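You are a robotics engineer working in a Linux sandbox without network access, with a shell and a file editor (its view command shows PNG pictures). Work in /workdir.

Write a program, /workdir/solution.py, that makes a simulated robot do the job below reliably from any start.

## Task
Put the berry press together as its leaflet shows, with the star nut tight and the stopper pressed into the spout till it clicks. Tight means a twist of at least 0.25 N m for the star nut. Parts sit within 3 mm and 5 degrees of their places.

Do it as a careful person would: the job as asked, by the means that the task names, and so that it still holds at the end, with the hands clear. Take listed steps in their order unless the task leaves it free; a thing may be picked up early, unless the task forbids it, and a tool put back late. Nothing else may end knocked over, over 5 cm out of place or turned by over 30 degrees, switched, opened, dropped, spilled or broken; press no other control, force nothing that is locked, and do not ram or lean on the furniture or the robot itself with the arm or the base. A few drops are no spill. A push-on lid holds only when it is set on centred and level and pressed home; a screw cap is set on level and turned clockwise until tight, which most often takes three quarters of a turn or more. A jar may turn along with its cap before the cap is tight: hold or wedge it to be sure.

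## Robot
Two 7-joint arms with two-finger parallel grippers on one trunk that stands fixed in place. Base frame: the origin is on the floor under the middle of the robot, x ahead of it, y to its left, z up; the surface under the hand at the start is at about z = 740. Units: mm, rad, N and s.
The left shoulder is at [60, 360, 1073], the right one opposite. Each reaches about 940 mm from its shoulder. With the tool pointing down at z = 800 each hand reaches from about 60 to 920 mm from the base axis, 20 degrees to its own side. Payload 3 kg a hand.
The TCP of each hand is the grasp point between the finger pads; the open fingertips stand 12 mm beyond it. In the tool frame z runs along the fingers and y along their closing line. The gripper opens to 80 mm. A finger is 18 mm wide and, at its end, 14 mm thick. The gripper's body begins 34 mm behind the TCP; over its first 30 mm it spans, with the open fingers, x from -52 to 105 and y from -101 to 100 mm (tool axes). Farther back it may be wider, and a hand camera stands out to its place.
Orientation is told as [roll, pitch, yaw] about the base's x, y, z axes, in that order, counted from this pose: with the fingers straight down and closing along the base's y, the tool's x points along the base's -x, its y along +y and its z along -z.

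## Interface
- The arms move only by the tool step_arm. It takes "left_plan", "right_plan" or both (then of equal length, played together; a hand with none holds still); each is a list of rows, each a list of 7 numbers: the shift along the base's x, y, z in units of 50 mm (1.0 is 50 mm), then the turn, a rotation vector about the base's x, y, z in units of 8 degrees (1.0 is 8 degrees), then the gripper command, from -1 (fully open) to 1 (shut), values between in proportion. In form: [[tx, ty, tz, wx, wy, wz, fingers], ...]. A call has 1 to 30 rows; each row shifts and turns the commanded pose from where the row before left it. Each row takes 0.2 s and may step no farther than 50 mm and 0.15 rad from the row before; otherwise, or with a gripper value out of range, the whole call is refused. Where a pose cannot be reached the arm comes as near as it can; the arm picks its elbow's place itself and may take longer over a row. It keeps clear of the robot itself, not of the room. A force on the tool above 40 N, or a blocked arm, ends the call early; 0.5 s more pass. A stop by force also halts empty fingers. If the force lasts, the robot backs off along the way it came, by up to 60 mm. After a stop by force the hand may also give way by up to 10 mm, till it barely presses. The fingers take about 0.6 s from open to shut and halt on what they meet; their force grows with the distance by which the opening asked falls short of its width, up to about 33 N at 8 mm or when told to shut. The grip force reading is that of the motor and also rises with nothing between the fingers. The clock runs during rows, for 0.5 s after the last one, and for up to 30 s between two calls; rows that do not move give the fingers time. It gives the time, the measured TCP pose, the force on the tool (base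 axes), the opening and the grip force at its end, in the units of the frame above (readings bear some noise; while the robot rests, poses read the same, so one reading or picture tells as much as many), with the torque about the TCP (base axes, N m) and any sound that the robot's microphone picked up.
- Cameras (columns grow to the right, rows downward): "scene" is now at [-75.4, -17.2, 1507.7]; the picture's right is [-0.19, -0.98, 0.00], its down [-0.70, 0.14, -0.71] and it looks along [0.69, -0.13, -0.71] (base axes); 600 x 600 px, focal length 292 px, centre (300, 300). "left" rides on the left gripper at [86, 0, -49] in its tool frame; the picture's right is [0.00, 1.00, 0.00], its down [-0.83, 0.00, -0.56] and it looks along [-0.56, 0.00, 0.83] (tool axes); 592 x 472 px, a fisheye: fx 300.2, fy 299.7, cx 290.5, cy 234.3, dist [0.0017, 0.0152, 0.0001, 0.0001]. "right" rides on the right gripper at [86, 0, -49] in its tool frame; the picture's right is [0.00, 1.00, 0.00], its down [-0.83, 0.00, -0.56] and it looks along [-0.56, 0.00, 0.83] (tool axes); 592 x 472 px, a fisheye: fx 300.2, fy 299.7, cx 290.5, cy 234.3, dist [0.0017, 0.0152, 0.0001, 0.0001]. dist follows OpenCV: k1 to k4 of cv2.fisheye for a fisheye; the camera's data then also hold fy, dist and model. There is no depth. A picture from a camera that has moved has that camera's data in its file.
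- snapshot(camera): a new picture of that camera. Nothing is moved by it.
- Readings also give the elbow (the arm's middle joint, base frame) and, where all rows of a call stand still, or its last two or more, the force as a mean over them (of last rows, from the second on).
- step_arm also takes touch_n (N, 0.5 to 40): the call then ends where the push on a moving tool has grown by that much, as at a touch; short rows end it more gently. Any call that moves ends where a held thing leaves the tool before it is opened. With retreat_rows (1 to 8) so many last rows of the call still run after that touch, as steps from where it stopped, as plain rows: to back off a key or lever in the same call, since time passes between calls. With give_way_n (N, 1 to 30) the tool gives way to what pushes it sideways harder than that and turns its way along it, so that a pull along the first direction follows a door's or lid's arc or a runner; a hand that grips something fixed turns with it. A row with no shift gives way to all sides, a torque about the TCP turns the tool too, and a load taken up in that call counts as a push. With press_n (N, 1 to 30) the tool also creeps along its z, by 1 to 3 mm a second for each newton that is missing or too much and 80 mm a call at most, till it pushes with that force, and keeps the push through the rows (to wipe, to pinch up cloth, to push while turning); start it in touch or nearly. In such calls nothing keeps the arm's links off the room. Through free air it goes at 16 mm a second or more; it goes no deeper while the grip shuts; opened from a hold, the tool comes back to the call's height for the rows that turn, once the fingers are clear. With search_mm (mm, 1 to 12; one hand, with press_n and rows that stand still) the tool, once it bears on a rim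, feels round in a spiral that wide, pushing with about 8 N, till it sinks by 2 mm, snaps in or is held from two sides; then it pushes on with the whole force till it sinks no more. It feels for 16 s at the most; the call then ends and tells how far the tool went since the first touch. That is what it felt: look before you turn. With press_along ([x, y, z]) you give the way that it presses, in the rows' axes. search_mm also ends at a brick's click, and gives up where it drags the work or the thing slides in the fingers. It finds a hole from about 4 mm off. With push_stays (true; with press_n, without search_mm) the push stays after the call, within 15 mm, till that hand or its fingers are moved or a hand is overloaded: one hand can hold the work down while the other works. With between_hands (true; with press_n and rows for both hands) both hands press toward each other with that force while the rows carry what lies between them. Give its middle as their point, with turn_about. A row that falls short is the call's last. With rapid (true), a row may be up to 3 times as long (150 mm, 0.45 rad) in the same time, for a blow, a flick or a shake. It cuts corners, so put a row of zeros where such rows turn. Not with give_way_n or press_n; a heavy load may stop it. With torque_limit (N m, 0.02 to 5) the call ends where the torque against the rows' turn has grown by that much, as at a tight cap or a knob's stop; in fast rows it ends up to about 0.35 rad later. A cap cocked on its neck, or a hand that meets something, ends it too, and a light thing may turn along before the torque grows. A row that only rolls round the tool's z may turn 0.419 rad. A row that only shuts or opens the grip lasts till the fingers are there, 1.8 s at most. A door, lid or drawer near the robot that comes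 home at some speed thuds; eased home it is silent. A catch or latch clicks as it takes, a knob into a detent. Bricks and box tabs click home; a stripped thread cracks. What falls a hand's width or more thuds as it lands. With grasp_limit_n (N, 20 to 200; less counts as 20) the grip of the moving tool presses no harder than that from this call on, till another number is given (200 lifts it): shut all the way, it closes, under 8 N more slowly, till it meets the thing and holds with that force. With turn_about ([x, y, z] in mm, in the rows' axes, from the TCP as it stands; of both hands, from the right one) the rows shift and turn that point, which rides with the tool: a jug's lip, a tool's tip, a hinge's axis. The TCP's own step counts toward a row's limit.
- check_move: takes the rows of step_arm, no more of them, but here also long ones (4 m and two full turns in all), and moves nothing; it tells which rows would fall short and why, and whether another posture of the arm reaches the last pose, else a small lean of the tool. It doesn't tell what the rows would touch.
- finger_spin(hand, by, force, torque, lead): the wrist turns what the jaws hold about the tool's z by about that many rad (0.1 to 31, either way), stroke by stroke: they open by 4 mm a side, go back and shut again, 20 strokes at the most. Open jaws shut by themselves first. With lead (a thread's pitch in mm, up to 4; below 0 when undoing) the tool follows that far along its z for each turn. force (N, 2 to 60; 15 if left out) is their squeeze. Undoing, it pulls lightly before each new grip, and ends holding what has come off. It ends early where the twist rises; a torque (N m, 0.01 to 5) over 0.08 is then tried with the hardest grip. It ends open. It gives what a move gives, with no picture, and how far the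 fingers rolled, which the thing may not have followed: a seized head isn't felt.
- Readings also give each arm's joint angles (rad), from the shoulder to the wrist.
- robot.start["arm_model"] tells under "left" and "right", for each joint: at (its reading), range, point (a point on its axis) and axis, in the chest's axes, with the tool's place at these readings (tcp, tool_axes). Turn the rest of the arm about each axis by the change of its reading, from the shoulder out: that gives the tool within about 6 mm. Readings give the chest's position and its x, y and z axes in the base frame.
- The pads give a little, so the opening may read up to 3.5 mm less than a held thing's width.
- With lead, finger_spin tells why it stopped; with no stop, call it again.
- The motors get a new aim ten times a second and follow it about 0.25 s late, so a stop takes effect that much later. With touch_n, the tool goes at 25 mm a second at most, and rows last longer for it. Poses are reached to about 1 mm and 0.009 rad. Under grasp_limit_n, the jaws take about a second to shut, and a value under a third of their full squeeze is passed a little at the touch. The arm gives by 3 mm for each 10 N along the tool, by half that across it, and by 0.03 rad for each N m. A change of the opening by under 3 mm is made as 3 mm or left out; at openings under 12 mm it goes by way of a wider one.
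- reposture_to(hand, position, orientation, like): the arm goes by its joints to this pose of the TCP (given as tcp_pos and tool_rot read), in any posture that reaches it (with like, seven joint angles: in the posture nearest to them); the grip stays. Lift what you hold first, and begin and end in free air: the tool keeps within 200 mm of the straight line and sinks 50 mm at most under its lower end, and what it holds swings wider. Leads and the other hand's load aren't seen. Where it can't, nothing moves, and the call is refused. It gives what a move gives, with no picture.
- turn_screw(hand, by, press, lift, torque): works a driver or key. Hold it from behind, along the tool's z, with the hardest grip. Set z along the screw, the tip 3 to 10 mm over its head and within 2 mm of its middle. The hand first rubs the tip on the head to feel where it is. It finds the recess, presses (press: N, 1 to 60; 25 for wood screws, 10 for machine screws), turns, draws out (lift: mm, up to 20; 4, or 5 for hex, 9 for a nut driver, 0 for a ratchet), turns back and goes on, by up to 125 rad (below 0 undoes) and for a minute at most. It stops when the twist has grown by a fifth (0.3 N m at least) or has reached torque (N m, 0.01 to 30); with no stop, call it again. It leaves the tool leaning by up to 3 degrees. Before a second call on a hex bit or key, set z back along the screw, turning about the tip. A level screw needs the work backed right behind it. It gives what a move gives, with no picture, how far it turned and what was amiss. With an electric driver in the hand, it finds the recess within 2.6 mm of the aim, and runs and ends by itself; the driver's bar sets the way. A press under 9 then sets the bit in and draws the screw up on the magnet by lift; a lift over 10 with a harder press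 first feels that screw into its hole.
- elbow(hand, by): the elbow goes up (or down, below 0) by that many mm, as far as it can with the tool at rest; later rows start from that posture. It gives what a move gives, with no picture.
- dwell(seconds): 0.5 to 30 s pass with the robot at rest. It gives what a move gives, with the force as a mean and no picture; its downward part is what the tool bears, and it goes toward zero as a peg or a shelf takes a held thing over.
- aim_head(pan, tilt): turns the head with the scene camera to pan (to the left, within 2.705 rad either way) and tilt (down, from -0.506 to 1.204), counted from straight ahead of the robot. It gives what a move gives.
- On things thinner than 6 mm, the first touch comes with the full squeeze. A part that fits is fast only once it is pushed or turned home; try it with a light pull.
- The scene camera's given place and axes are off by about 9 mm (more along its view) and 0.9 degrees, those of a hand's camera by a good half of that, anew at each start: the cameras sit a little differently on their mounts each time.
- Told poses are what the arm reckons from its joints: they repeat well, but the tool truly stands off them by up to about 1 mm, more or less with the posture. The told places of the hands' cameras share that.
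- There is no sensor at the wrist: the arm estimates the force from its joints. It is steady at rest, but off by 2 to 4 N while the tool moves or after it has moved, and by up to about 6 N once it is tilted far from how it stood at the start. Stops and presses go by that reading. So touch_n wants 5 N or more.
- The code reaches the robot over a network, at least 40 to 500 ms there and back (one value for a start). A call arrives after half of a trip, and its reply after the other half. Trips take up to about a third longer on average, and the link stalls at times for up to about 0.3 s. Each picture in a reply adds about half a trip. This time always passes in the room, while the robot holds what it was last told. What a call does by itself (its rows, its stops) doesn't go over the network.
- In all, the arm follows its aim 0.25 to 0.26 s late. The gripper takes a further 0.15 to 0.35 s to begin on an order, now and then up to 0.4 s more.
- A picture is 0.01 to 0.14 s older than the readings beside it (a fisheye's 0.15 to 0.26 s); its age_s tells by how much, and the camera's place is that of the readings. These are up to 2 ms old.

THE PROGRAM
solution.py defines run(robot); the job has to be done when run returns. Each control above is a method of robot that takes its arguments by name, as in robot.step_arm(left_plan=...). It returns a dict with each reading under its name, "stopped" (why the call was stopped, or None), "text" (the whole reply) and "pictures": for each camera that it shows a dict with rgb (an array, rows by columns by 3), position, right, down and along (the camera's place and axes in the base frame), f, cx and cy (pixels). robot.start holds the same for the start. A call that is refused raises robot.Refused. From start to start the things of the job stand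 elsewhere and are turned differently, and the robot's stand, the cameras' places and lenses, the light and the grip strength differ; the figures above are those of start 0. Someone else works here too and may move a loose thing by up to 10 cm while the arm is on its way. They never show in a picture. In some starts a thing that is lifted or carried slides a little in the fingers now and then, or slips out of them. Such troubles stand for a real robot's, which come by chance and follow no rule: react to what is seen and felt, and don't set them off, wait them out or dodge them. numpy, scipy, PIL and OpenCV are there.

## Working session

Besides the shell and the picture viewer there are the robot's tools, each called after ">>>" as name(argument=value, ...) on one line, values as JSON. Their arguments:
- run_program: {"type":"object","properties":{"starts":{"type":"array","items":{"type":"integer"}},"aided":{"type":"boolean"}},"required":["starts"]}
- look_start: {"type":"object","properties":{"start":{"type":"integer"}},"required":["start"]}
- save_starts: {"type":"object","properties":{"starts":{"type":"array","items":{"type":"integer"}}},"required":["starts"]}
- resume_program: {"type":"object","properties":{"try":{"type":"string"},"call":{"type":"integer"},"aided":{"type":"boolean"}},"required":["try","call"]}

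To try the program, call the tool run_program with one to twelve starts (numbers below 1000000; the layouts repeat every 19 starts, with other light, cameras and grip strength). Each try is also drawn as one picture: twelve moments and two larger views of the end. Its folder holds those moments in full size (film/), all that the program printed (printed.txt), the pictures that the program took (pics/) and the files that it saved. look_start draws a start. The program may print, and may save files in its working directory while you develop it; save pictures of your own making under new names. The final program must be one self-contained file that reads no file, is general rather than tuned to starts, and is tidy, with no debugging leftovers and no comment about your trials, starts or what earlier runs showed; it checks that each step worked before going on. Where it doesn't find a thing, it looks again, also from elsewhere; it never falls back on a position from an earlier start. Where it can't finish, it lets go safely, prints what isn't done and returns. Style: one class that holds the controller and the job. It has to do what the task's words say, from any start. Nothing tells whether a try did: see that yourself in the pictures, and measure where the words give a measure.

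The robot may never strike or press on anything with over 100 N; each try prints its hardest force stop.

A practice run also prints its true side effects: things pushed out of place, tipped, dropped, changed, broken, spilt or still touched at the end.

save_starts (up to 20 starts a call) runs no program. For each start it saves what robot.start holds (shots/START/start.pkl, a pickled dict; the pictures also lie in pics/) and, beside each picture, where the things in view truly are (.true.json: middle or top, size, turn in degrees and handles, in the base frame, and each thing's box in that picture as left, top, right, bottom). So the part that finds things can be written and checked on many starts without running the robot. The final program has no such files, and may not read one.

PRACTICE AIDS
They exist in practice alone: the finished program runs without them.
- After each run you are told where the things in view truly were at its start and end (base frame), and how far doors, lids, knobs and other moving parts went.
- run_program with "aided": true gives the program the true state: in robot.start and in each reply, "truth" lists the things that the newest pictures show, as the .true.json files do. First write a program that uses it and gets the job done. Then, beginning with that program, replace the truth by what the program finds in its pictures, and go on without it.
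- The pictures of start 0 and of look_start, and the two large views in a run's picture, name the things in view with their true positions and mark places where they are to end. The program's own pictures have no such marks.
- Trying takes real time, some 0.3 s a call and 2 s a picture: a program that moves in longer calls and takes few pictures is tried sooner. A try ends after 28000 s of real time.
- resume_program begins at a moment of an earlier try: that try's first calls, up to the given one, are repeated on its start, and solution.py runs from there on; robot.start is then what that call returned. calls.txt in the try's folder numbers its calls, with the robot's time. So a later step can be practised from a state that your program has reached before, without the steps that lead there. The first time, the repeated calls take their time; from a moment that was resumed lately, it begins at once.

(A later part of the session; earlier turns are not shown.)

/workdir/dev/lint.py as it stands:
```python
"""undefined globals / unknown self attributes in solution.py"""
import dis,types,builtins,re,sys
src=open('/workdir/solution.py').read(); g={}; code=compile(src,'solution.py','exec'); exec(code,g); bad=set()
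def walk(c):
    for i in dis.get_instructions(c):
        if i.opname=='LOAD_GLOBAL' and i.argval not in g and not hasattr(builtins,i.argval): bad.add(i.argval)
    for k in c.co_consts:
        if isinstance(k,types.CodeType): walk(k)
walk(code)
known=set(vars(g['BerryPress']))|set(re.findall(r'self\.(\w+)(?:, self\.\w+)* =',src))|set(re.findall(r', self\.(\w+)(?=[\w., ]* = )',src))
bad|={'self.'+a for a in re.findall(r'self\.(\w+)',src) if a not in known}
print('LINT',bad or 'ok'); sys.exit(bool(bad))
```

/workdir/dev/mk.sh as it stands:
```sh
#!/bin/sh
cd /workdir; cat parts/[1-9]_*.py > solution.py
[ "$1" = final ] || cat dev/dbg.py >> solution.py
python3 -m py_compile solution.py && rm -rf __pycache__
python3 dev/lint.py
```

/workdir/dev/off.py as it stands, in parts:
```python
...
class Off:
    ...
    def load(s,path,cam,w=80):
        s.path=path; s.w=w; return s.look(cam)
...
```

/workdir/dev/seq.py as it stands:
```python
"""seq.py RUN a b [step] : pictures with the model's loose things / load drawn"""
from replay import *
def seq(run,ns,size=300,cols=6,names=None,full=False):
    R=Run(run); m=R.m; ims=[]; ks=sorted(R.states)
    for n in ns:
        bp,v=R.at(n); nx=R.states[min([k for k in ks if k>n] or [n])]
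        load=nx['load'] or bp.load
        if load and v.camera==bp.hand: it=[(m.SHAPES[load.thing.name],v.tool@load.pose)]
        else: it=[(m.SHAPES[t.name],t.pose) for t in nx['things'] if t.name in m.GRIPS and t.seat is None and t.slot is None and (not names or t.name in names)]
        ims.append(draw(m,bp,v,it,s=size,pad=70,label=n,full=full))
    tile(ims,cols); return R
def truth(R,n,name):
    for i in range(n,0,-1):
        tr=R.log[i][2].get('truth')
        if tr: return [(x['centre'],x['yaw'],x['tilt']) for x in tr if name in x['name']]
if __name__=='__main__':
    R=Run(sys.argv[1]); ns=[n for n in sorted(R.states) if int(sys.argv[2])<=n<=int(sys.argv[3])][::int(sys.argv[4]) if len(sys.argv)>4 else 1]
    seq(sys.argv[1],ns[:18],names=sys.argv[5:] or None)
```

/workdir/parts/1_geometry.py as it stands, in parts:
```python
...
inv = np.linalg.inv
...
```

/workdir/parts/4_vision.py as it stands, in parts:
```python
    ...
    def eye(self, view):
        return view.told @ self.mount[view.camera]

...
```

```bash
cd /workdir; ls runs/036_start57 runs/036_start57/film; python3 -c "
from PIL import Image
print(Image.open('runs/036_start57/film.png').size)
"; for s in 50 51 52 53 54 55 56 57 58 59; do echo == $s; grep -n "finger_spin\|heard\|snap'\|twist" runs/036_start$s/calls.txt | cut -c1-260 | tail -6; done; tail -12 runs/036_start57/calls.txt | cut -c1-220
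```

```text
runs/036_start57:
calls.txt
film
film.png
pics
printed.txt
solution.py

runs/036_start57/film:
00_0s.png
01_34s.png
02_106s.png
03_150s.png
04_209s.png
05_329s.png
06_461s.png
07_702s.png
08_859s.png
09_1030s.png
10_1266s.png
11_1444s.png
(1280, 1000)
== 50
486:486 908.5 s finger_spin
487:487 972.1 s finger_spin
488:488 1035.4 s finger_spin
== 51
525:525 1075.5 s finger_spin
526:526 1140.2 s finger_spin
527:527 1197.0 s finger_spin
== 52
520:520 832.4 s finger_spin
521:521 899.1 s finger_spin
522:522 936.2 s finger_spin
== 53
528:528 987.6 s finger_spin
529:529 1051.3 s finger_spin
530:530 1077.5 s finger_spin
== 54
497:497 790.6 s finger_spin
498:498 854.8 s finger_spin
499:499 891.4 s finger_spin
== 55
505:505 775.0 s finger_spin
506:506 839.0 s finger_spin
507:507 876.2 s finger_spin
== 56
525:525 786.0 s finger_spin
526:526 848.8 s finger_spin
527:527 874.1 s finger_spin
== 57
562:562 858.6 s finger_spin
563:563 921.1 s finger_spin
564:564 945.6 s finger_spin
== 58
499:499 805.6 s finger_spin
500:500 870.9 s finger_spin
501:501 897.3 s finger_spin
== 59
601:601 930.4 s finger_spin
602:602 992.7 s finger_spin
603:603 1018.4 s finger_spin
920 1423.7 s step_arm
921 1424.5 s step_arm
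922 1425.3 s step_arm
923 1427.0 s step_arm
924 1429.1 s step_arm
925 1433.6 s reposture_to
926 1434.8 s step_arm
927 1438.2 s step_arm
928 1439.3 s dwell
929 1439.4 s snapshot
930 1440.6 s step_arm
931 1444.0 s step_arm
```

View /workdir/runs/036_start57/film.png

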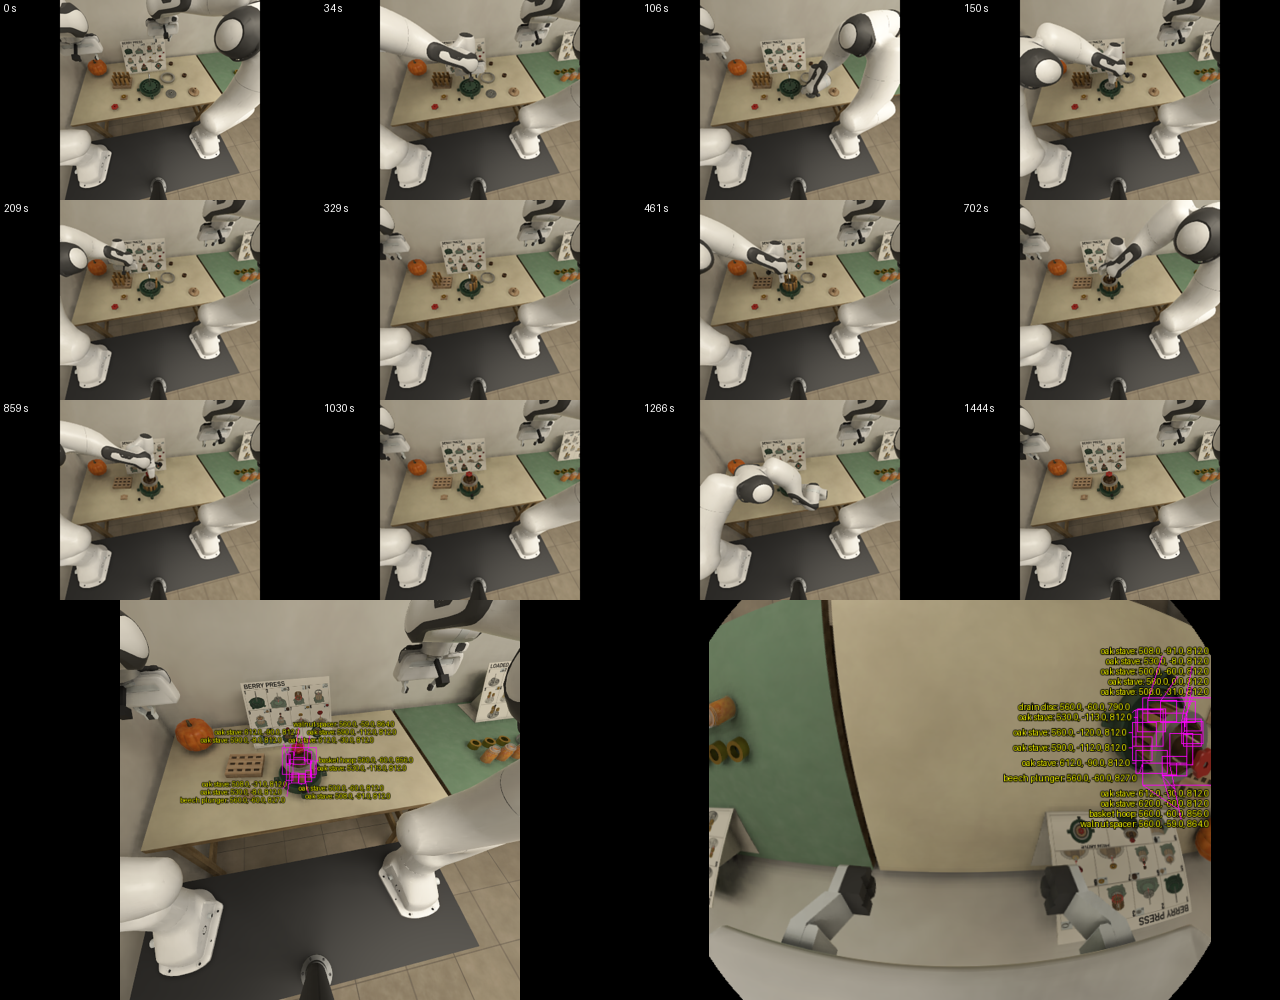

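```bash
cd /workdir; cat > dev/ends.py <<'E'
import sys,glob,json,numpy as np
from PIL import Image,ImageDraw
import cv2
pre=sys.argv[1]
runs=sorted(glob.glob(f'/workdir/runs/{pre}_start*'),key=lambda r:int(r.split('start')[-1]))
tiles=[]
for r in runs:
    f=sorted(glob.glob(r+'/film/*.png'))[-1]
    im=np.array(Image.open(f).convert('RGB')).astype(int)
    red=(im[...,0]>1.9*im[...,1])&(im[...,0]>70)&(im[...,2]>0.7*im[...,1])
    red[:,:200]=0; red[:,420:]=0; red[350:]=0
    y,x=[int(np.median(v)) for v in np.nonzero(red)]
    t=Image.open(f).convert('RGB').crop((x-50,y-15,x+50,y+85)).resize((300,300),Image.LANCZOS)
    ImageDraw.Draw(t).text((3,3),r.split('_')[-1],fill=(255,255,0)); tiles.append(t)
W=Image.new('RGB',(1500,300*((len(tiles)+4)//5)))
for k,t in enumerate(tiles): W.paste(t,(300*(k%5),300*(k//5)))
W.save('/workdir/view/a.png')
E
python3 dev/ends.py 036; ls runs/036_start57/pics | grep png | awk -F_ '$1>560' | tr '\n' ' '
```

```text
562_left.png 568_left.png 572_left.png 575_left.png 580_left.png 585_left.png 590_left.png 594_left.png 598_left.png 601_left.png 604_left.png 607_left.png 617_left.png 625_right.png 630_right.png 635_right.png 638_right.png 641_right.png 644_right.png 647_right.png 659_right.png 663_right.png 667_right.png 671_right.png 675_right.png 681_left.png 687_right.png 691_right.png 695_right.png 699_right.png 703_right.png 708_right.png 713_right.png 721_right.png 725_right.png 729_right.png 733_right.png 737_right.png 742_left.png 748_right.png 753_right.png 757_right.png 761_right.png 765_right.png 771_left.png 776_left.png 782_left.png 785_left.png 789_left.png 792_left.png 795_left.png 800_left.png 803_left.png 806_left.png 809_left.png 812_left.png 816_left.png 819_left.png 822_left.png 826_left.png 829_left.png 832_left.png 835_left.png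 838_left.png 842_left.png 845_left.png 848_left.png 852_left.png 855_left.png 860_left.png 863_left.png 866_left.png 869_left.png 872_left.png 877_left.png 880_left.png 883_left.png 916_right.png 920_right.png 924_right.png 928_right.png 932_right.png 938_left.png 943_left.png 948_left.png 951_left.png 954_left.png 957_left.png 960_left.png 988_right.png 
```

View /workdir/view/a.png

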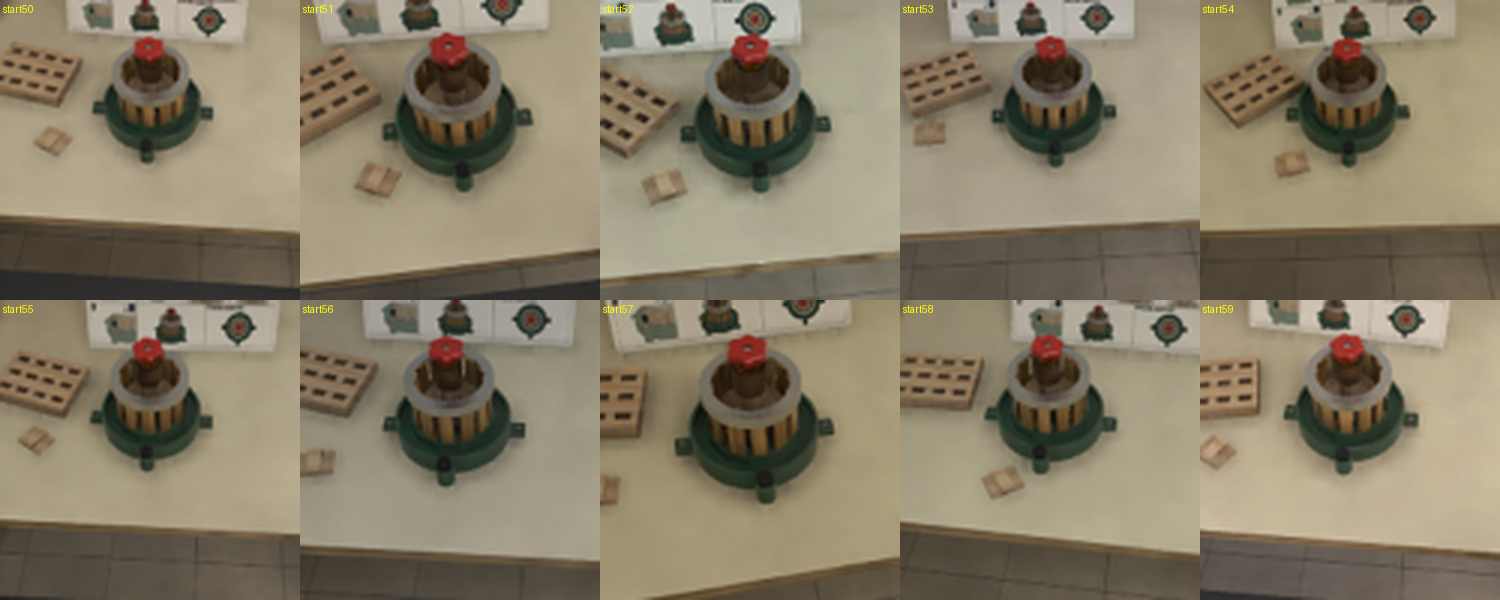

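```bash
cd /workdir; cat > dev/pp.py <<'E'
import sys,glob,json,numpy as np
from PIL import Image,ImageDraw
run=sys.argv[1]; ns=[int(a) for a in sys.argv[2:]]
tiles=[]
for n in ns:
    f=glob.glob(f'/workdir/runs/{run}/pics/{n:03d}_*.png')[0]
    j=json.load(open(f[:-3]+'json'))
    A=np.array([j['right'],j['down'],j['along']]).T
    CAM=np.array([[0, -0.8267, -0.5627, 86], [1, 0, 0, 0], [0, -0.5627, 0.8267, -49], [0, 0, 0, 1]])
    T=np.eye(4);T[:3,:3]=A;T[:3,3]=j['position'];T=T@np.linalg.inv(CAM)
    print(n,T[:3,3].round(1),T[:3,2].round(2),T[:3,0].round(2))
    t=Image.open(f).convert('RGB').crop((190,240,400,450))
    t=t.point(lambda v:int(255*(v/255)**0.6)).resize((378,378),Image.LANCZOS)
    ImageDraw.Draw(t).text((3,3),str(n),fill=(255,255,0)); tiles.append(t)
W=Image.new('RGB',(378*4,378*((len(tiles)+3)//4)))
for k,t in enumerate(tiles): W.paste(t,(378*(k%4),378*(k//4)))
W.save('/workdir/view/a.png')
E
python3 dev/pp.py 036_start57 601 604 607 617 625 630 635 638 641 644 647 659
```

```text
601 [560.6 -60.3 952.9] [-0.  0. -1.] [-0.84  0.54  0.  ]
604 [561.4 -61.5 952.7] [-0.  0. -1.] [-0.84  0.54  0.  ]
607 [560.4 -61.1 952.5] [-0.  0. -1.] [-0.84  0.54  0.  ]
617 [560.3 -60.1 924.6] [ 0.01 -0.   -1.  ] [1.   0.05 0.01]
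625 [429.2  56.7 803. ] [ 0.29 -0.17 -0.94] [-0.81  0.47 -0.33]
630 [439.7  52.  764.5] [ 0.3  -0.18 -0.94] [-0.81  0.47 -0.34]
635 [443.  -60.7 812. ] [ 0.3  -0.17 -0.94] [-0.81  0.47 -0.34]
638 [444.3 -59.2 808.1] [ 0.3  -0.17 -0.94] [-0.81  0.47 -0.34]
641 [444.1 -59.1 807.1] [ 0.3  -0.17 -0.94] [-0.81  0.47 -0.34]
644 [443.2 -59.8 807. ] [ 0.3  -0.17 -0.94] [-0.81  0.47 -0.34]
647 [444.1 -59.4 808.2] [ 0.3  -0.17 -0.94] [-0.81  0.47 -0.34]
659 [389.  -55.8 956.6] [-0.42  0.   -0.91] [-0.91 -0.    0.42]
```

View /workdir/view/a.png

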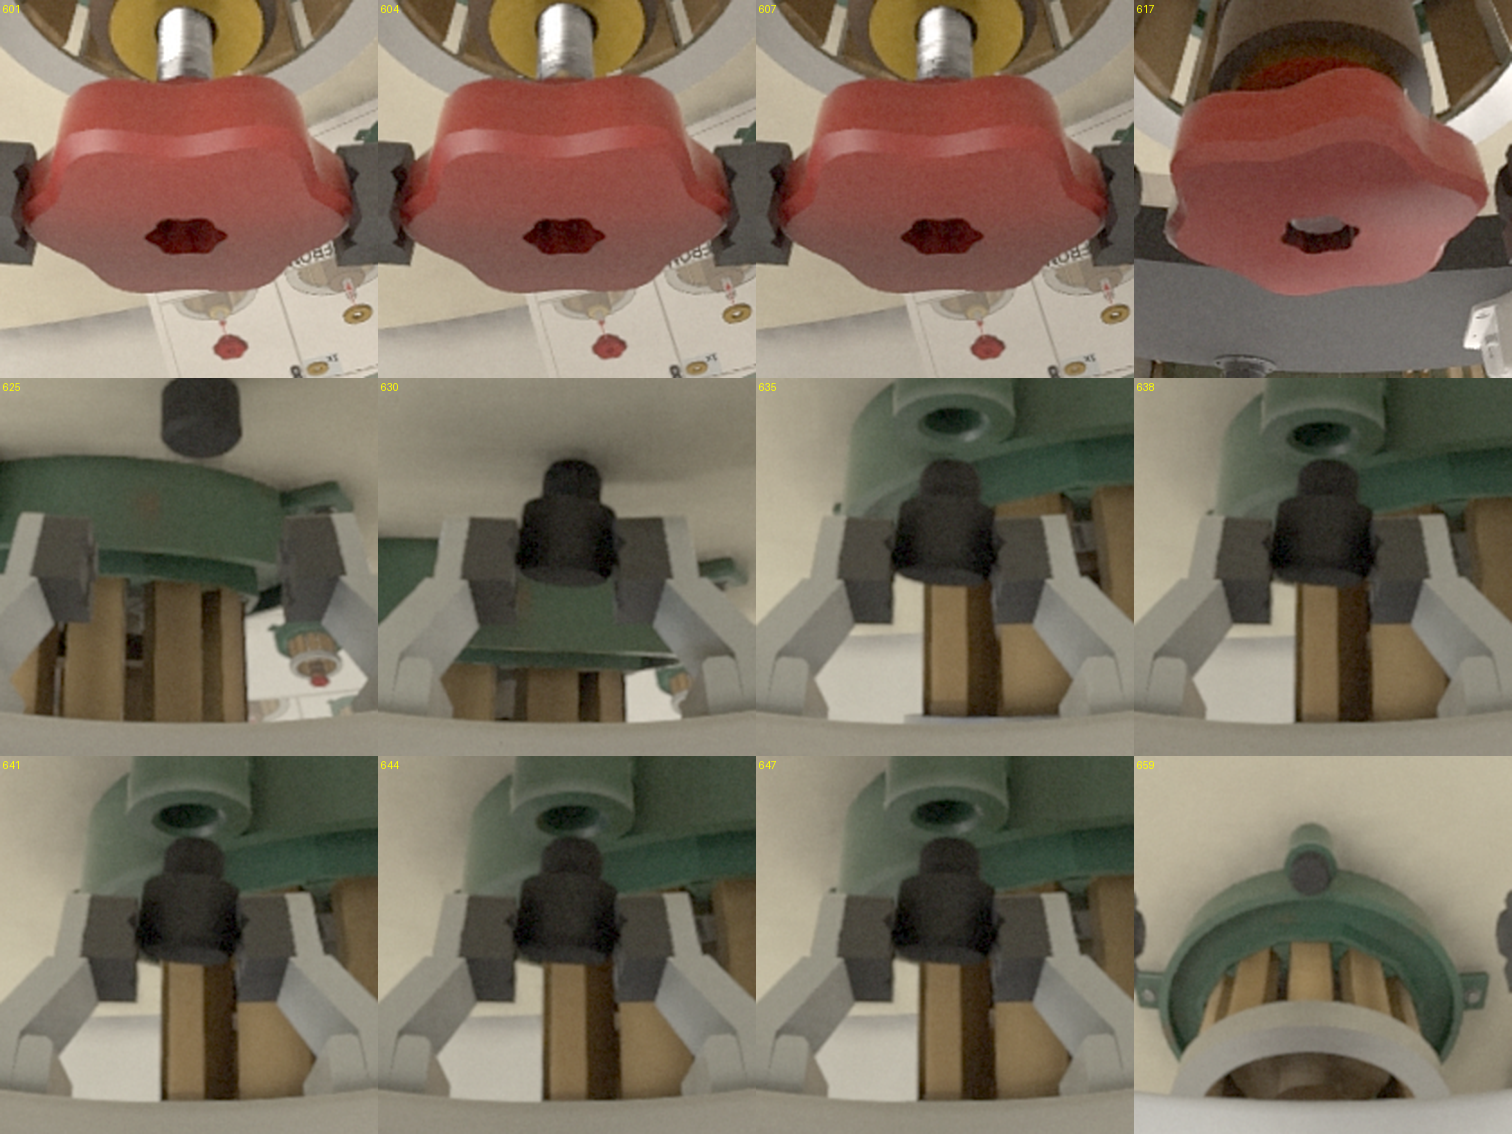

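```bash
cd /workdir; sed -n '560,625p' runs/036_start57/calls.txt | tr '\n' ';'; echo; cat dev/res.py; cat dev/dbg.py; cat dev/w17.py
```

```text
560 792.6 s step_arm;561 794.7 s step_arm;562 858.6 s finger_spin;563 921.1 s finger_spin;564 945.6 s finger_spin;565 946.9 s dwell;566 947.0 s snapshot;567 948.3 s step_arm;568 951.6 s step_arm;569 955.3 s reposture_to;570 956.5 s step_arm;571 956.6 s check_move;572 961.4 s step_arm;573 962.5 s dwell;574 962.5 s snapshot;575 963.9 s step_arm;576 966.6 s step_arm;577 967.8 s step_arm;578 968.9 s dwell;579 968.9 s snapshot;580 969.2 s check_move;581 971.5 s step_arm;582 972.6 s dwell;583 972.6 s snapshot;584 973.7 s step_arm;585 974.8 s dwell;586 974.9 s snapshot;587 976.1 s step_arm;588 977.2 s dwell;589 977.2 s snapshot;590 978.4 s step_arm;591 979.4 s dwell;592 979.5 s snapshot;593 980.6 s step_arm;594 981.6 s dwell;595 981.7 s snapshot;596 984.6 s step_arm;597 986.2 s step_arm;598 987.8 s step_arm;599 989.1 s step_arm;600 989.4 s check_move;601 990.8 s step_arm;602 994.5 s step_arm;603 995.5 s step_arm;604 995.6 s check_move;605 998.8 s step_arm;606 999.8 s dwell;607 999.9 s snapshot;608 1000.1 s check_move;609 1001.9 s step_arm;610 1003.0 s dwell;611 1003.1 s snapshot;612 1003.3 s check_move;613 1005.3 s step_arm;614 1006.4 s dwell;615 1006.4 s snapshot;616 1006.6 s check_move;617 1008.4 s step_arm;618 1009.5 s dwell;619 1009.5 s snapshot;620 1009.7 s check_move;621 1011.3 s step_arm;622 1012.4 s dwell;623 1012.5 s snapshot;624 1029.5 s step_arm;625 1029.6 s check_move;
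"""res.py RUN N [extra.py] : builds solution.py that resumes with the controller state before snapshot N (resume at call N)"""
import sys,pickle,base64,zlib,glob
run,n=sys.argv[1],int(sys.argv[2])
st=pickle.load(open(f'/workdir/runs/{run}/trace.pkl','rb'))[0][n]
src=''.join(open(f).read() for f in sorted(glob.glob('/workdir/parts/[1-9]_*.py')))+open('/workdir/dev/dbg.py').read()
src+=f'''

def resumed(s):
    import pickle, base64, zlib
    vars(s).update(pickle.loads(zlib.decompress(base64.b64decode({base64.b64encode(zlib.compress(pickle.dumps(st)))!r}))))
    for t in s.things:
        if t.seat is not None: t.seat = next(x for x in SEATS[t.name] if np.allclose(x, t.seat))
    BerryPress.assemble(s)
Traced.assemble = resumed
'''
if len(sys.argv)>3: src+=open(sys.argv[3]).read()
open('/workdir/solution.py','w').write(src)


class Logged:
    def __init__(s, robot):
        s.r = robot; s.start = robot.start; s.Refused = robot.Refused; s.log = [('start', {}, {k: v for k, v in robot.start.items() if k != 'pictures'})]
    def __getattr__(s, name):
        def call(**kw):
            try: r = getattr(s.r, name)(**kw)
            except s.Refused as e:
                s.log.append((name, kw, {'refused': str(e)})); raise
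            q = {k: v for k, v in r.items() if k != 'pictures'}
            if name == 'snapshot': q['pictures'] = {c: {k: v for k, v in p.items() if k != 'rgb'} for c, p in r['pictures'].items()}
            s.log.append((name, kw, q)); return r
        return call


class Traced(BerryPress):
    def __init__(s, robot):
        s.states = {}; s.trace = []
        super().__init__(robot)
    def now(s): return getattr(s.robot, 'n', None) if 'n' in vars(s.robot) else len(s.robot.log) - 1
    def look(s, camera):
        import copy
        state = copy.deepcopy({k: v for k, v in vars(s).items() if k not in ('robot', 'states', 'trace', 'state', 'views', 'troubles')})
        view = super().look(camera)
        s.states[s.now()] = state
        return view
    def likeness(s, views, solids, pose, shifts=np.zeros((1, 3)), others=()):
        r = super().likeness(views, solids, pose, shifts, others)
        if len(shifts) == 1: s.trace.append((s.now(), 'like', [n for n, v in SHAPES.items() if v is solids], float(r[0]), pose))
        return r


def traced(name):
    def method(s, *a, **k):
        simple = lambda x: x if isinstance(x, (str, int, float, bool, np.bool_, type(None))) else getattr(x, 'name', None)
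        s.trace.append((s.now(), '>' + name, [simple(x) for x in a]))
        try: r = getattr(BerryPress, name)(s, *a, **k)
        except RuntimeError as e:
            s.trace.append((s.now(), '!' + name, str(e))); raise
        s.trace.append((s.now(), '<' + name, dict(vars(r), thing=None) if name == 'plan_grip' and r else simple(r), s.load and s.load.pose.copy())); return r
    setattr(Traced, name, method)


for _name in vars(BerryPress):
    if _name[0] != '_' and _name not in 'look likeness tool width send follow play path move feel grip obstacles open_pixels table_colour eye project marks scan match fit tint spots add named loose tool_for check_load rows solids moving gauge whim tint_from_above evidence free_seats undone hand_room weigh_grip camera_out whole_table'.split(): traced(_name)


def run(robot):
    import pickle
    robot = Logged(robot); job = Traced(robot)
    try: job.assemble()
    finally:
        pickle.dump(robot.log, open('log.pkl', 'wb')); pickle.dump((job.states, job.trace), open('trace.pkl', 'wb'))
from seq import *
ims=[]
for r in sorted(os.path.basename(d) for p in sys.argv[1:] for d in glob.glob(f'/workdir/runs/{p}_*')):
    R=Run(r); m=R.m
    n0=[t[0] for t in R.trace if t[1]=='>press_stopper']
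    if not n0: continue
    out=[]
    for t in R.trace:
        if t[1]=='<steer' and t[0]>n0[0]:
            n=max(k for k in R.states if k<=t[0]); bp,v=R.at(n)
            if n!=t[0]: continue
            now=v.tool@t[3]; spout=[m.tube(14.8,7.55,(0,36),x=m.SPOUT)]
            others=bp.obstacles(*bp.named('base'))+m.placed(now,m.SHAPES['stopper'])
            s2=bp.fit([v],spout,bp.scan([v],spout,[bp.bench],m.lattice(.5,3,3),others),(1,1,0,0,0,0),(3,2,1.5),others)
            d=(now[:3,3]-m.carry(s2,(m.SPOUT,0,36)))@m.upright(yaw=m.yaw_of(v.tool@m.TOOL_DOWN))[:3,:3]
            res=R.log[n+1][2]; z=res[v.camera+'_tcp_pos'][2]-v.tool[2,3]+d[2]
            out.append(f"({d[0]:.1f},{d[1]:.1f}){'X' if res['stopped'] else 'ok'}{z:.0f}")
    like=[round(t[3],2) for t in R.trace if t[1]=='like' and t[0]>=max([x[0] for x in R.trace if x[1]=='>confirm' and x[2][0]=='stopper'] or [1e9])][:2]
    print(r,' '.join(out),'confirm',like)
```

```bash
cd /workdir; cat > solution.py <<'E'
def run(robot):
    print(robot.start["text"])
    r = robot.dwell(seconds=1); print(r["right_tcp_pos"], r["right_contact_force"])
    for k in range(10):
        r = robot.step_arm(right_plan=[[0,0,0.02,0,0,0,1]]); print('up', r["right_tcp_pos"], r["right_contact_force"], [t for t in r["text"].splitlines() if t.startswith("heard")])
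    for k in range(18):
        r = robot.step_arm(right_plan=[[0,0,-0.02,0,0,0,1]]); print('down', r["right_tcp_pos"], r["right_contact_force"], [t for t in r["text"].splitlines() if t.startswith("heard")])
        if abs(r["right_contact_force"][2])>28: break
E
```

```text
(no output)
```

>>> resume_program(try="036_start57", call=602)

```text
start 57: the program ran to its end; ended at 1018 s after 29 calls; force stops 0; side effects: bp stopper is still touched; picture: runs/037_start57/film.png
truly, at the start (base frame, mm): oak stave middle [639.0, 258.0, 796.0], turned -98.0 degrees; oak stave middle [633.0, 219.0, 796.0], turned -98.0 degrees; oak stave middle [627.0, 179.0, 796.0], turned -98.0 degrees; oak stave middle [622.0, 140.0, 796.0], turned -98.0 degrees; oak stave middle [681.0, 252.0, 796.0], turned -98.0 degrees; oak stave middle [675.0, 213.0, 796.0], turned -98.0 degrees; oak stave middle [669.0, 173.0, 796.0], turned -98.0 degrees; oak stave middle [663.0, 133.0, 796.0], turned -98.0 degrees; oak stave middle [722.0, 246.0, 796.0], turned -98.0 degrees; oak stave middle [716.0, 207.0, 796.0], turned -98.0 degrees; oak stave middle [710.0, 167.0, 796.0], turned -98.0 degrees; oak stave middle [705.0, 127.0, 796.0], turned -98.0 degrees; drain disc middle [462.0, -237.0, 750.0], turned 135.0 degrees; beech plunger middle [441.0, -451.0, 766.0], turned 154.0 degrees; basket hoop middle [663.0, -254.0, 749.0], turned 119.0 degrees; walnut spacer middle [665.0, -433.0, 751.0], turned -83.0 degrees
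truly, at the end (base frame, mm): oak stave middle [612.0, -30.0, 812.0], turned 120.0 degrees; oak stave middle [508.0, -31.0, 812.0], turned -120.0 degrees; oak stave middle [590.0, -112.0, 812.0], turned 30.0 degrees; oak stave middle [530.0, -113.0, 812.0], turned -30.0 degrees; oak stave middle [560.0, 0.0, 812.0], turned 179.0 degrees; oak stave middle [620.0, -60.0, 812.0], turned 89.0 degrees; oak stave middle [500.0, -60.0, 812.0], turned -90.0 degrees; oak stave middle [560.0, -120.0, 812.0], turned -179.0 degrees; oak stave middle [590.0, -8.0, 812.0], turned 150.0 degrees; oak stave middle [530.0, -8.0, 812.0], turned -150.0 degrees; oak stave middle [612.0, -90.0, 812.0], turned 60.0 degrees; oak stave middle [508.0, -91.0, 812.0], turned -60.0 degrees; drain disc middle [560.0, -60.0, 790.0], turned 148.0 degrees; beech plunger middle [560.0, -60.0, 827.0], turned -162.0 degrees; basket hoop middle [560.0, -60.0, 856.0], turned 178.0 degrees; walnut spacer middle [560.0, -59.0, 864.0], turned -39.0 degrees
time_s: 994.5
left_tcp_pos: [539.9, 359.7, 1130.7]
left_tool_rot: [0.0, 0.002, -0.002]
left_contact_force: [-1.0, -0.2, 0.0]
left_torque: [-0.06, -0.03, 0.04]
left_gripper_width: 72.3
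left_grasp_force: 0.1
left_joint angles: [-0.005, -0.241, 0.005, 2.182, 0.002, 1.204, -0.003]
left_elbow: [64.9, 360.0, 1400.0]
right_tcp_pos: [444.2, -59.0, 807.3]
right_tool_rot: [-0.002, -0.349, -0.524]
right_contact_force: [-0.5, -1.2, 1.3]
right_torque: [0.25, -0.22, 0.15]
right_gripper_width: 0.0
right_grasp_force: 22.1
right_joint angles: [0.859, 0.351, -0.185, 2.426, -0.836, 0.358, 1.998]
right_elbow: [192.1, -230.2, 1342.0]
right joints allow a turn about the tool's z of: [1.571, -5.76]
chest position: [0.0, -0.1, 1073.0]
chest axes: [[1.0, 0.0, 0.0], [0.0, 1.0, 0.0], [0.0, 0.0, 1.0]]
head pan, tilt: [-0.194, 0.96]
[444.2, -59.0, 807.3] [-0.6, -1.2, 1.2]
up [444.1, -59.1, 808.5] [0.1, -1.3, 0.9] []
up [444.3, -58.9, 809.4] [-0.1, -1.8, 3.3] []
up [444.3, -59.1, 810.3] [-0.8, -2.4, 2.6] []
up [444.4, -58.8, 811.4] [-2.1, -2.3, 1.2] []
up [444.2, -58.9, 812.6] [-2.1, -1.5, -0.5] []
up [444.1, -59.0, 812.8] [-2.2, -1.6, 0.4] []
up [444.3, -59.2, 813.5] [-1.5, -1.0, 1.4] []
up [444.3, -59.1, 815.0] [0.0, -2.6, 1.6] []
up [444.3, -59.2, 815.9] [0.4, -1.3, 1.7] []
up [444.1, -59.4, 816.8] [-0.4, -2.2, 1.2] []
down [444.3, -59.3, 815.9] [0.3, -1.4, 0.7] []
down [444.3, -59.2, 815.0] [0.0, -0.6, 0.9] []
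down [444.2, -59.1, 814.0] [-1.0, -0.5, 1.6] []
down [444.2, -59.0, 812.8] [-0.5, -2.3, 0.5] []
down [444.1, -59.0, 812.0] [-0.3, -0.7, -0.2] []
down [444.2, -59.1, 810.8] [-0.7, -0.7, 1.8] []
down [444.3, -59.2, 809.8] [-1.6, -1.8, 2.1] []
down [444.1, -59.4, 808.7] [-2.2, -1.7, 0.9] []
down [444.4, -58.9, 807.7] [-1.2, -2.2, -0.2] []
down [444.1, -59.1, 807.0] [0.1, -1.0, 1.4] []
down [444.1, -58.9, 806.8] [0.5, -1.1, 3.4] []
down [444.0, -58.8, 806.7] [0.4, -1.1, 4.5] []
down [443.9, -58.6, 806.6] [0.0, -1.6, 7.0] []
down [444.1, -58.4, 806.4] [-0.6, -2.5, 9.5] []
down [443.7, -58.1, 806.2] [-1.7, -3.2, 12.1] []
down [443.7, -58.0, 806.1] [-3.7, -3.9, 15.1] []
down [443.2, -57.7, 805.7] [-4.2, -2.9, 16.5] []
down [443.1, -57.6, 805.6] [-4.0, -3.4, 19.4] []
```

```bash
cd /workdir; cp solution.py dev/probe.py; dev/mk.sh final; cmp solution.py bak/final_v2c.py && echo restored; python3 dev/pp.py 036_start57 721 742 748 765 771 776 782 863 869 877 883 916; sed -n '800,931p' runs/036_start57/calls.txt | tr '\n' ';'
```

```text
LINT ok
restored
721 [383.5 -62.6 951. ] [-0.42  0.   -0.91] [-0.91 -0.    0.42]
742 [424.4 -61.1 827.2] [ 0.45  0.04 -0.89] [-0.89  0.02 -0.45]
748 [396.5 -59.  960. ] [-0.43  0.   -0.9 ] [-0.9   0.    0.43]
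765 [505.7 -59.1 959.6] [-0.42 -0.   -0.91] [-0.91 -0.    0.42]
771 [409.3 -48.4 819.6] [ 0.73 -0.2  -0.66] [ 0.62 -0.21  0.75]
776 [437.9 -58.6 792.8] [ 0.73 -0.2  -0.65] [ 0.62 -0.21  0.76]
782 [443.6 -67.8 813.2] [ 0.47  0.8  -0.37] [0.18 0.32 0.93]
863 [442.1 -67.  808.9] [ 0.47  0.81 -0.36] [0.17 0.32 0.93]
869 [442.7 -67.  808.8] [ 0.47  0.81 -0.36] [0.17 0.32 0.93]
877 [442.1 -66.2 808.3] [ 0.47  0.81 -0.36] [0.17 0.32 0.93]
883 [440.  -70.7 808.3] [ 0.47  0.81 -0.36] [0.17 0.32 0.93]
916 [391.2 -62.3 959.7] [-0.42  0.   -0.91] [-0.91 -0.01  0.42]
800 1265.2 s step_arm;801 1266.2 s step_arm;802 1267.3 s dwell;803 1267.4 s snapshot;804 1268.5 s step_arm;805 1269.6 s dwell;806 1269.7 s snapshot;807 1270.8 s step_arm;808 1271.8 s dwell;809 1271.9 s snapshot;810 1273.0 s step_arm;811 1274.1 s dwell;812 1274.2 s snapshot;813 1275.2 s step_arm;814 1276.3 s dwell;815 1276.4 s snapshot;816 1277.4 s step_arm;817 1280.0 s step_arm;818 1281.0 s step_arm;819 1282.1 s dwell;820 1282.2 s snapshot;821 1283.2 s step_arm;822 1284.3 s dwell;823 1284.3 s snapshot;824 1285.5 s step_arm;825 1286.5 s dwell;826 1286.6 s snapshot;827 1289.3 s step_arm;828 1290.7 s step_arm;829 1292.2 s step_arm;830 1293.4 s step_arm;831 1293.7 s check_move;832 1303.2 s step_arm;833 1305.2 s step_arm;834 1306.0 s step_arm;835 1306.7 s step_arm;836 1307.5 s step_arm;837 1308.2 s step_arm;838 1309.0 s step_arm;839 1309.8 s step_arm;840 1310.5 s step_arm;841 1311.3 s step_arm;842 1312.1 s step_arm;843 1312.8 s step_arm;844 1313.6 s step_arm;845 1314.3 s step_arm;846 1315.1 s step_arm;847 1315.9 s step_arm;848 1316.6 s step_arm;849 1317.4 s step_arm;850 1319.2 s step_arm;851 1320.4 s step_arm;852 1324.1 s step_arm;853 1325.1 s step_arm;854 1329.0 s step_arm;855 1329.1 s check_move;856 1332.7 s step_arm;857 1334.0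 s dwell;858 1334.1 s snapshot;859 1334.2 s check_move;860 1336.0 s step_arm;861 1337.1 s dwell;862 1337.2 s snapshot;863 1337.3 s check_move;864 1339.4 s step_arm;865 1340.5 s dwell;866 1340.5 s snapshot;867 1340.7 s check_move;868 1342.6 s step_arm;869 1343.7 s dwell;870 1343.7 s snapshot;871 1343.9 s check_move;872 1345.5 s step_arm;873 1346.6 s dwell;874 1346.7 s snapshot;875 1360.5 s step_arm;876 1360.5 s check_move;877 1367.5 s step_arm;878 1369.5 s step_arm;879 1370.5 s dwell;880 1370.6 s snapshot;881 1372.0 s step_arm;882 1374.5 s step_arm;883 1375.9 s step_arm;884 1377.0 s dwell;885 1377.0 s snapshot;886 1377.4 s check_move;887 1384.3 s step_arm;888 1385.1 s step_arm;889 1386.2 s dwell;890 1386.2 s snapshot;891 1387.5 s step_arm;892 1388.5 s dwell;893 1388.6 s snapshot;894 1389.6 s step_arm;895 1390.7 s dwell;896 1390.8 s snapshot;897 1391.9 s step_arm;898 1393.0 s dwell;899 1393.0 s snapshot;900 1394.1 s step_arm;901 1395.2 s dwell;902 1395.3 s snapshot;903 1396.4 s step_arm;904 1399.0 s step_arm;905 1400.1 s step_arm;906 1401.8 s step_arm;907 1403.0 s step_arm;908 1403.2 s check_move;909 1413.2 s step_arm;910 1415.8 s step_arm;911 1416.5 s step_arm;912 1417.3 s step_arm;913 1418.2 s step_arm;914 1419.0 s step_arm;915 1419.8 s step_arm;916 1420.5 s step_arm;917 1421.4 s step_arm;918 1422.2 s step_arm;919 1423.0 s step_arm;920 1423.7 s step_arm;921 1424.5 s step_arm;922 1425.3 s step_arm;923 1427.0 s step_arm;924 1429.1 s step_arm;925 1433.6 s reposture_to;926 1434.8 s step_arm;927 1438.2 s step_arm;928 1439.3 s dwell;929 1439.4 s snapshot;930 1440.6 s step_arm;931 1444.0 s step_arm;
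```

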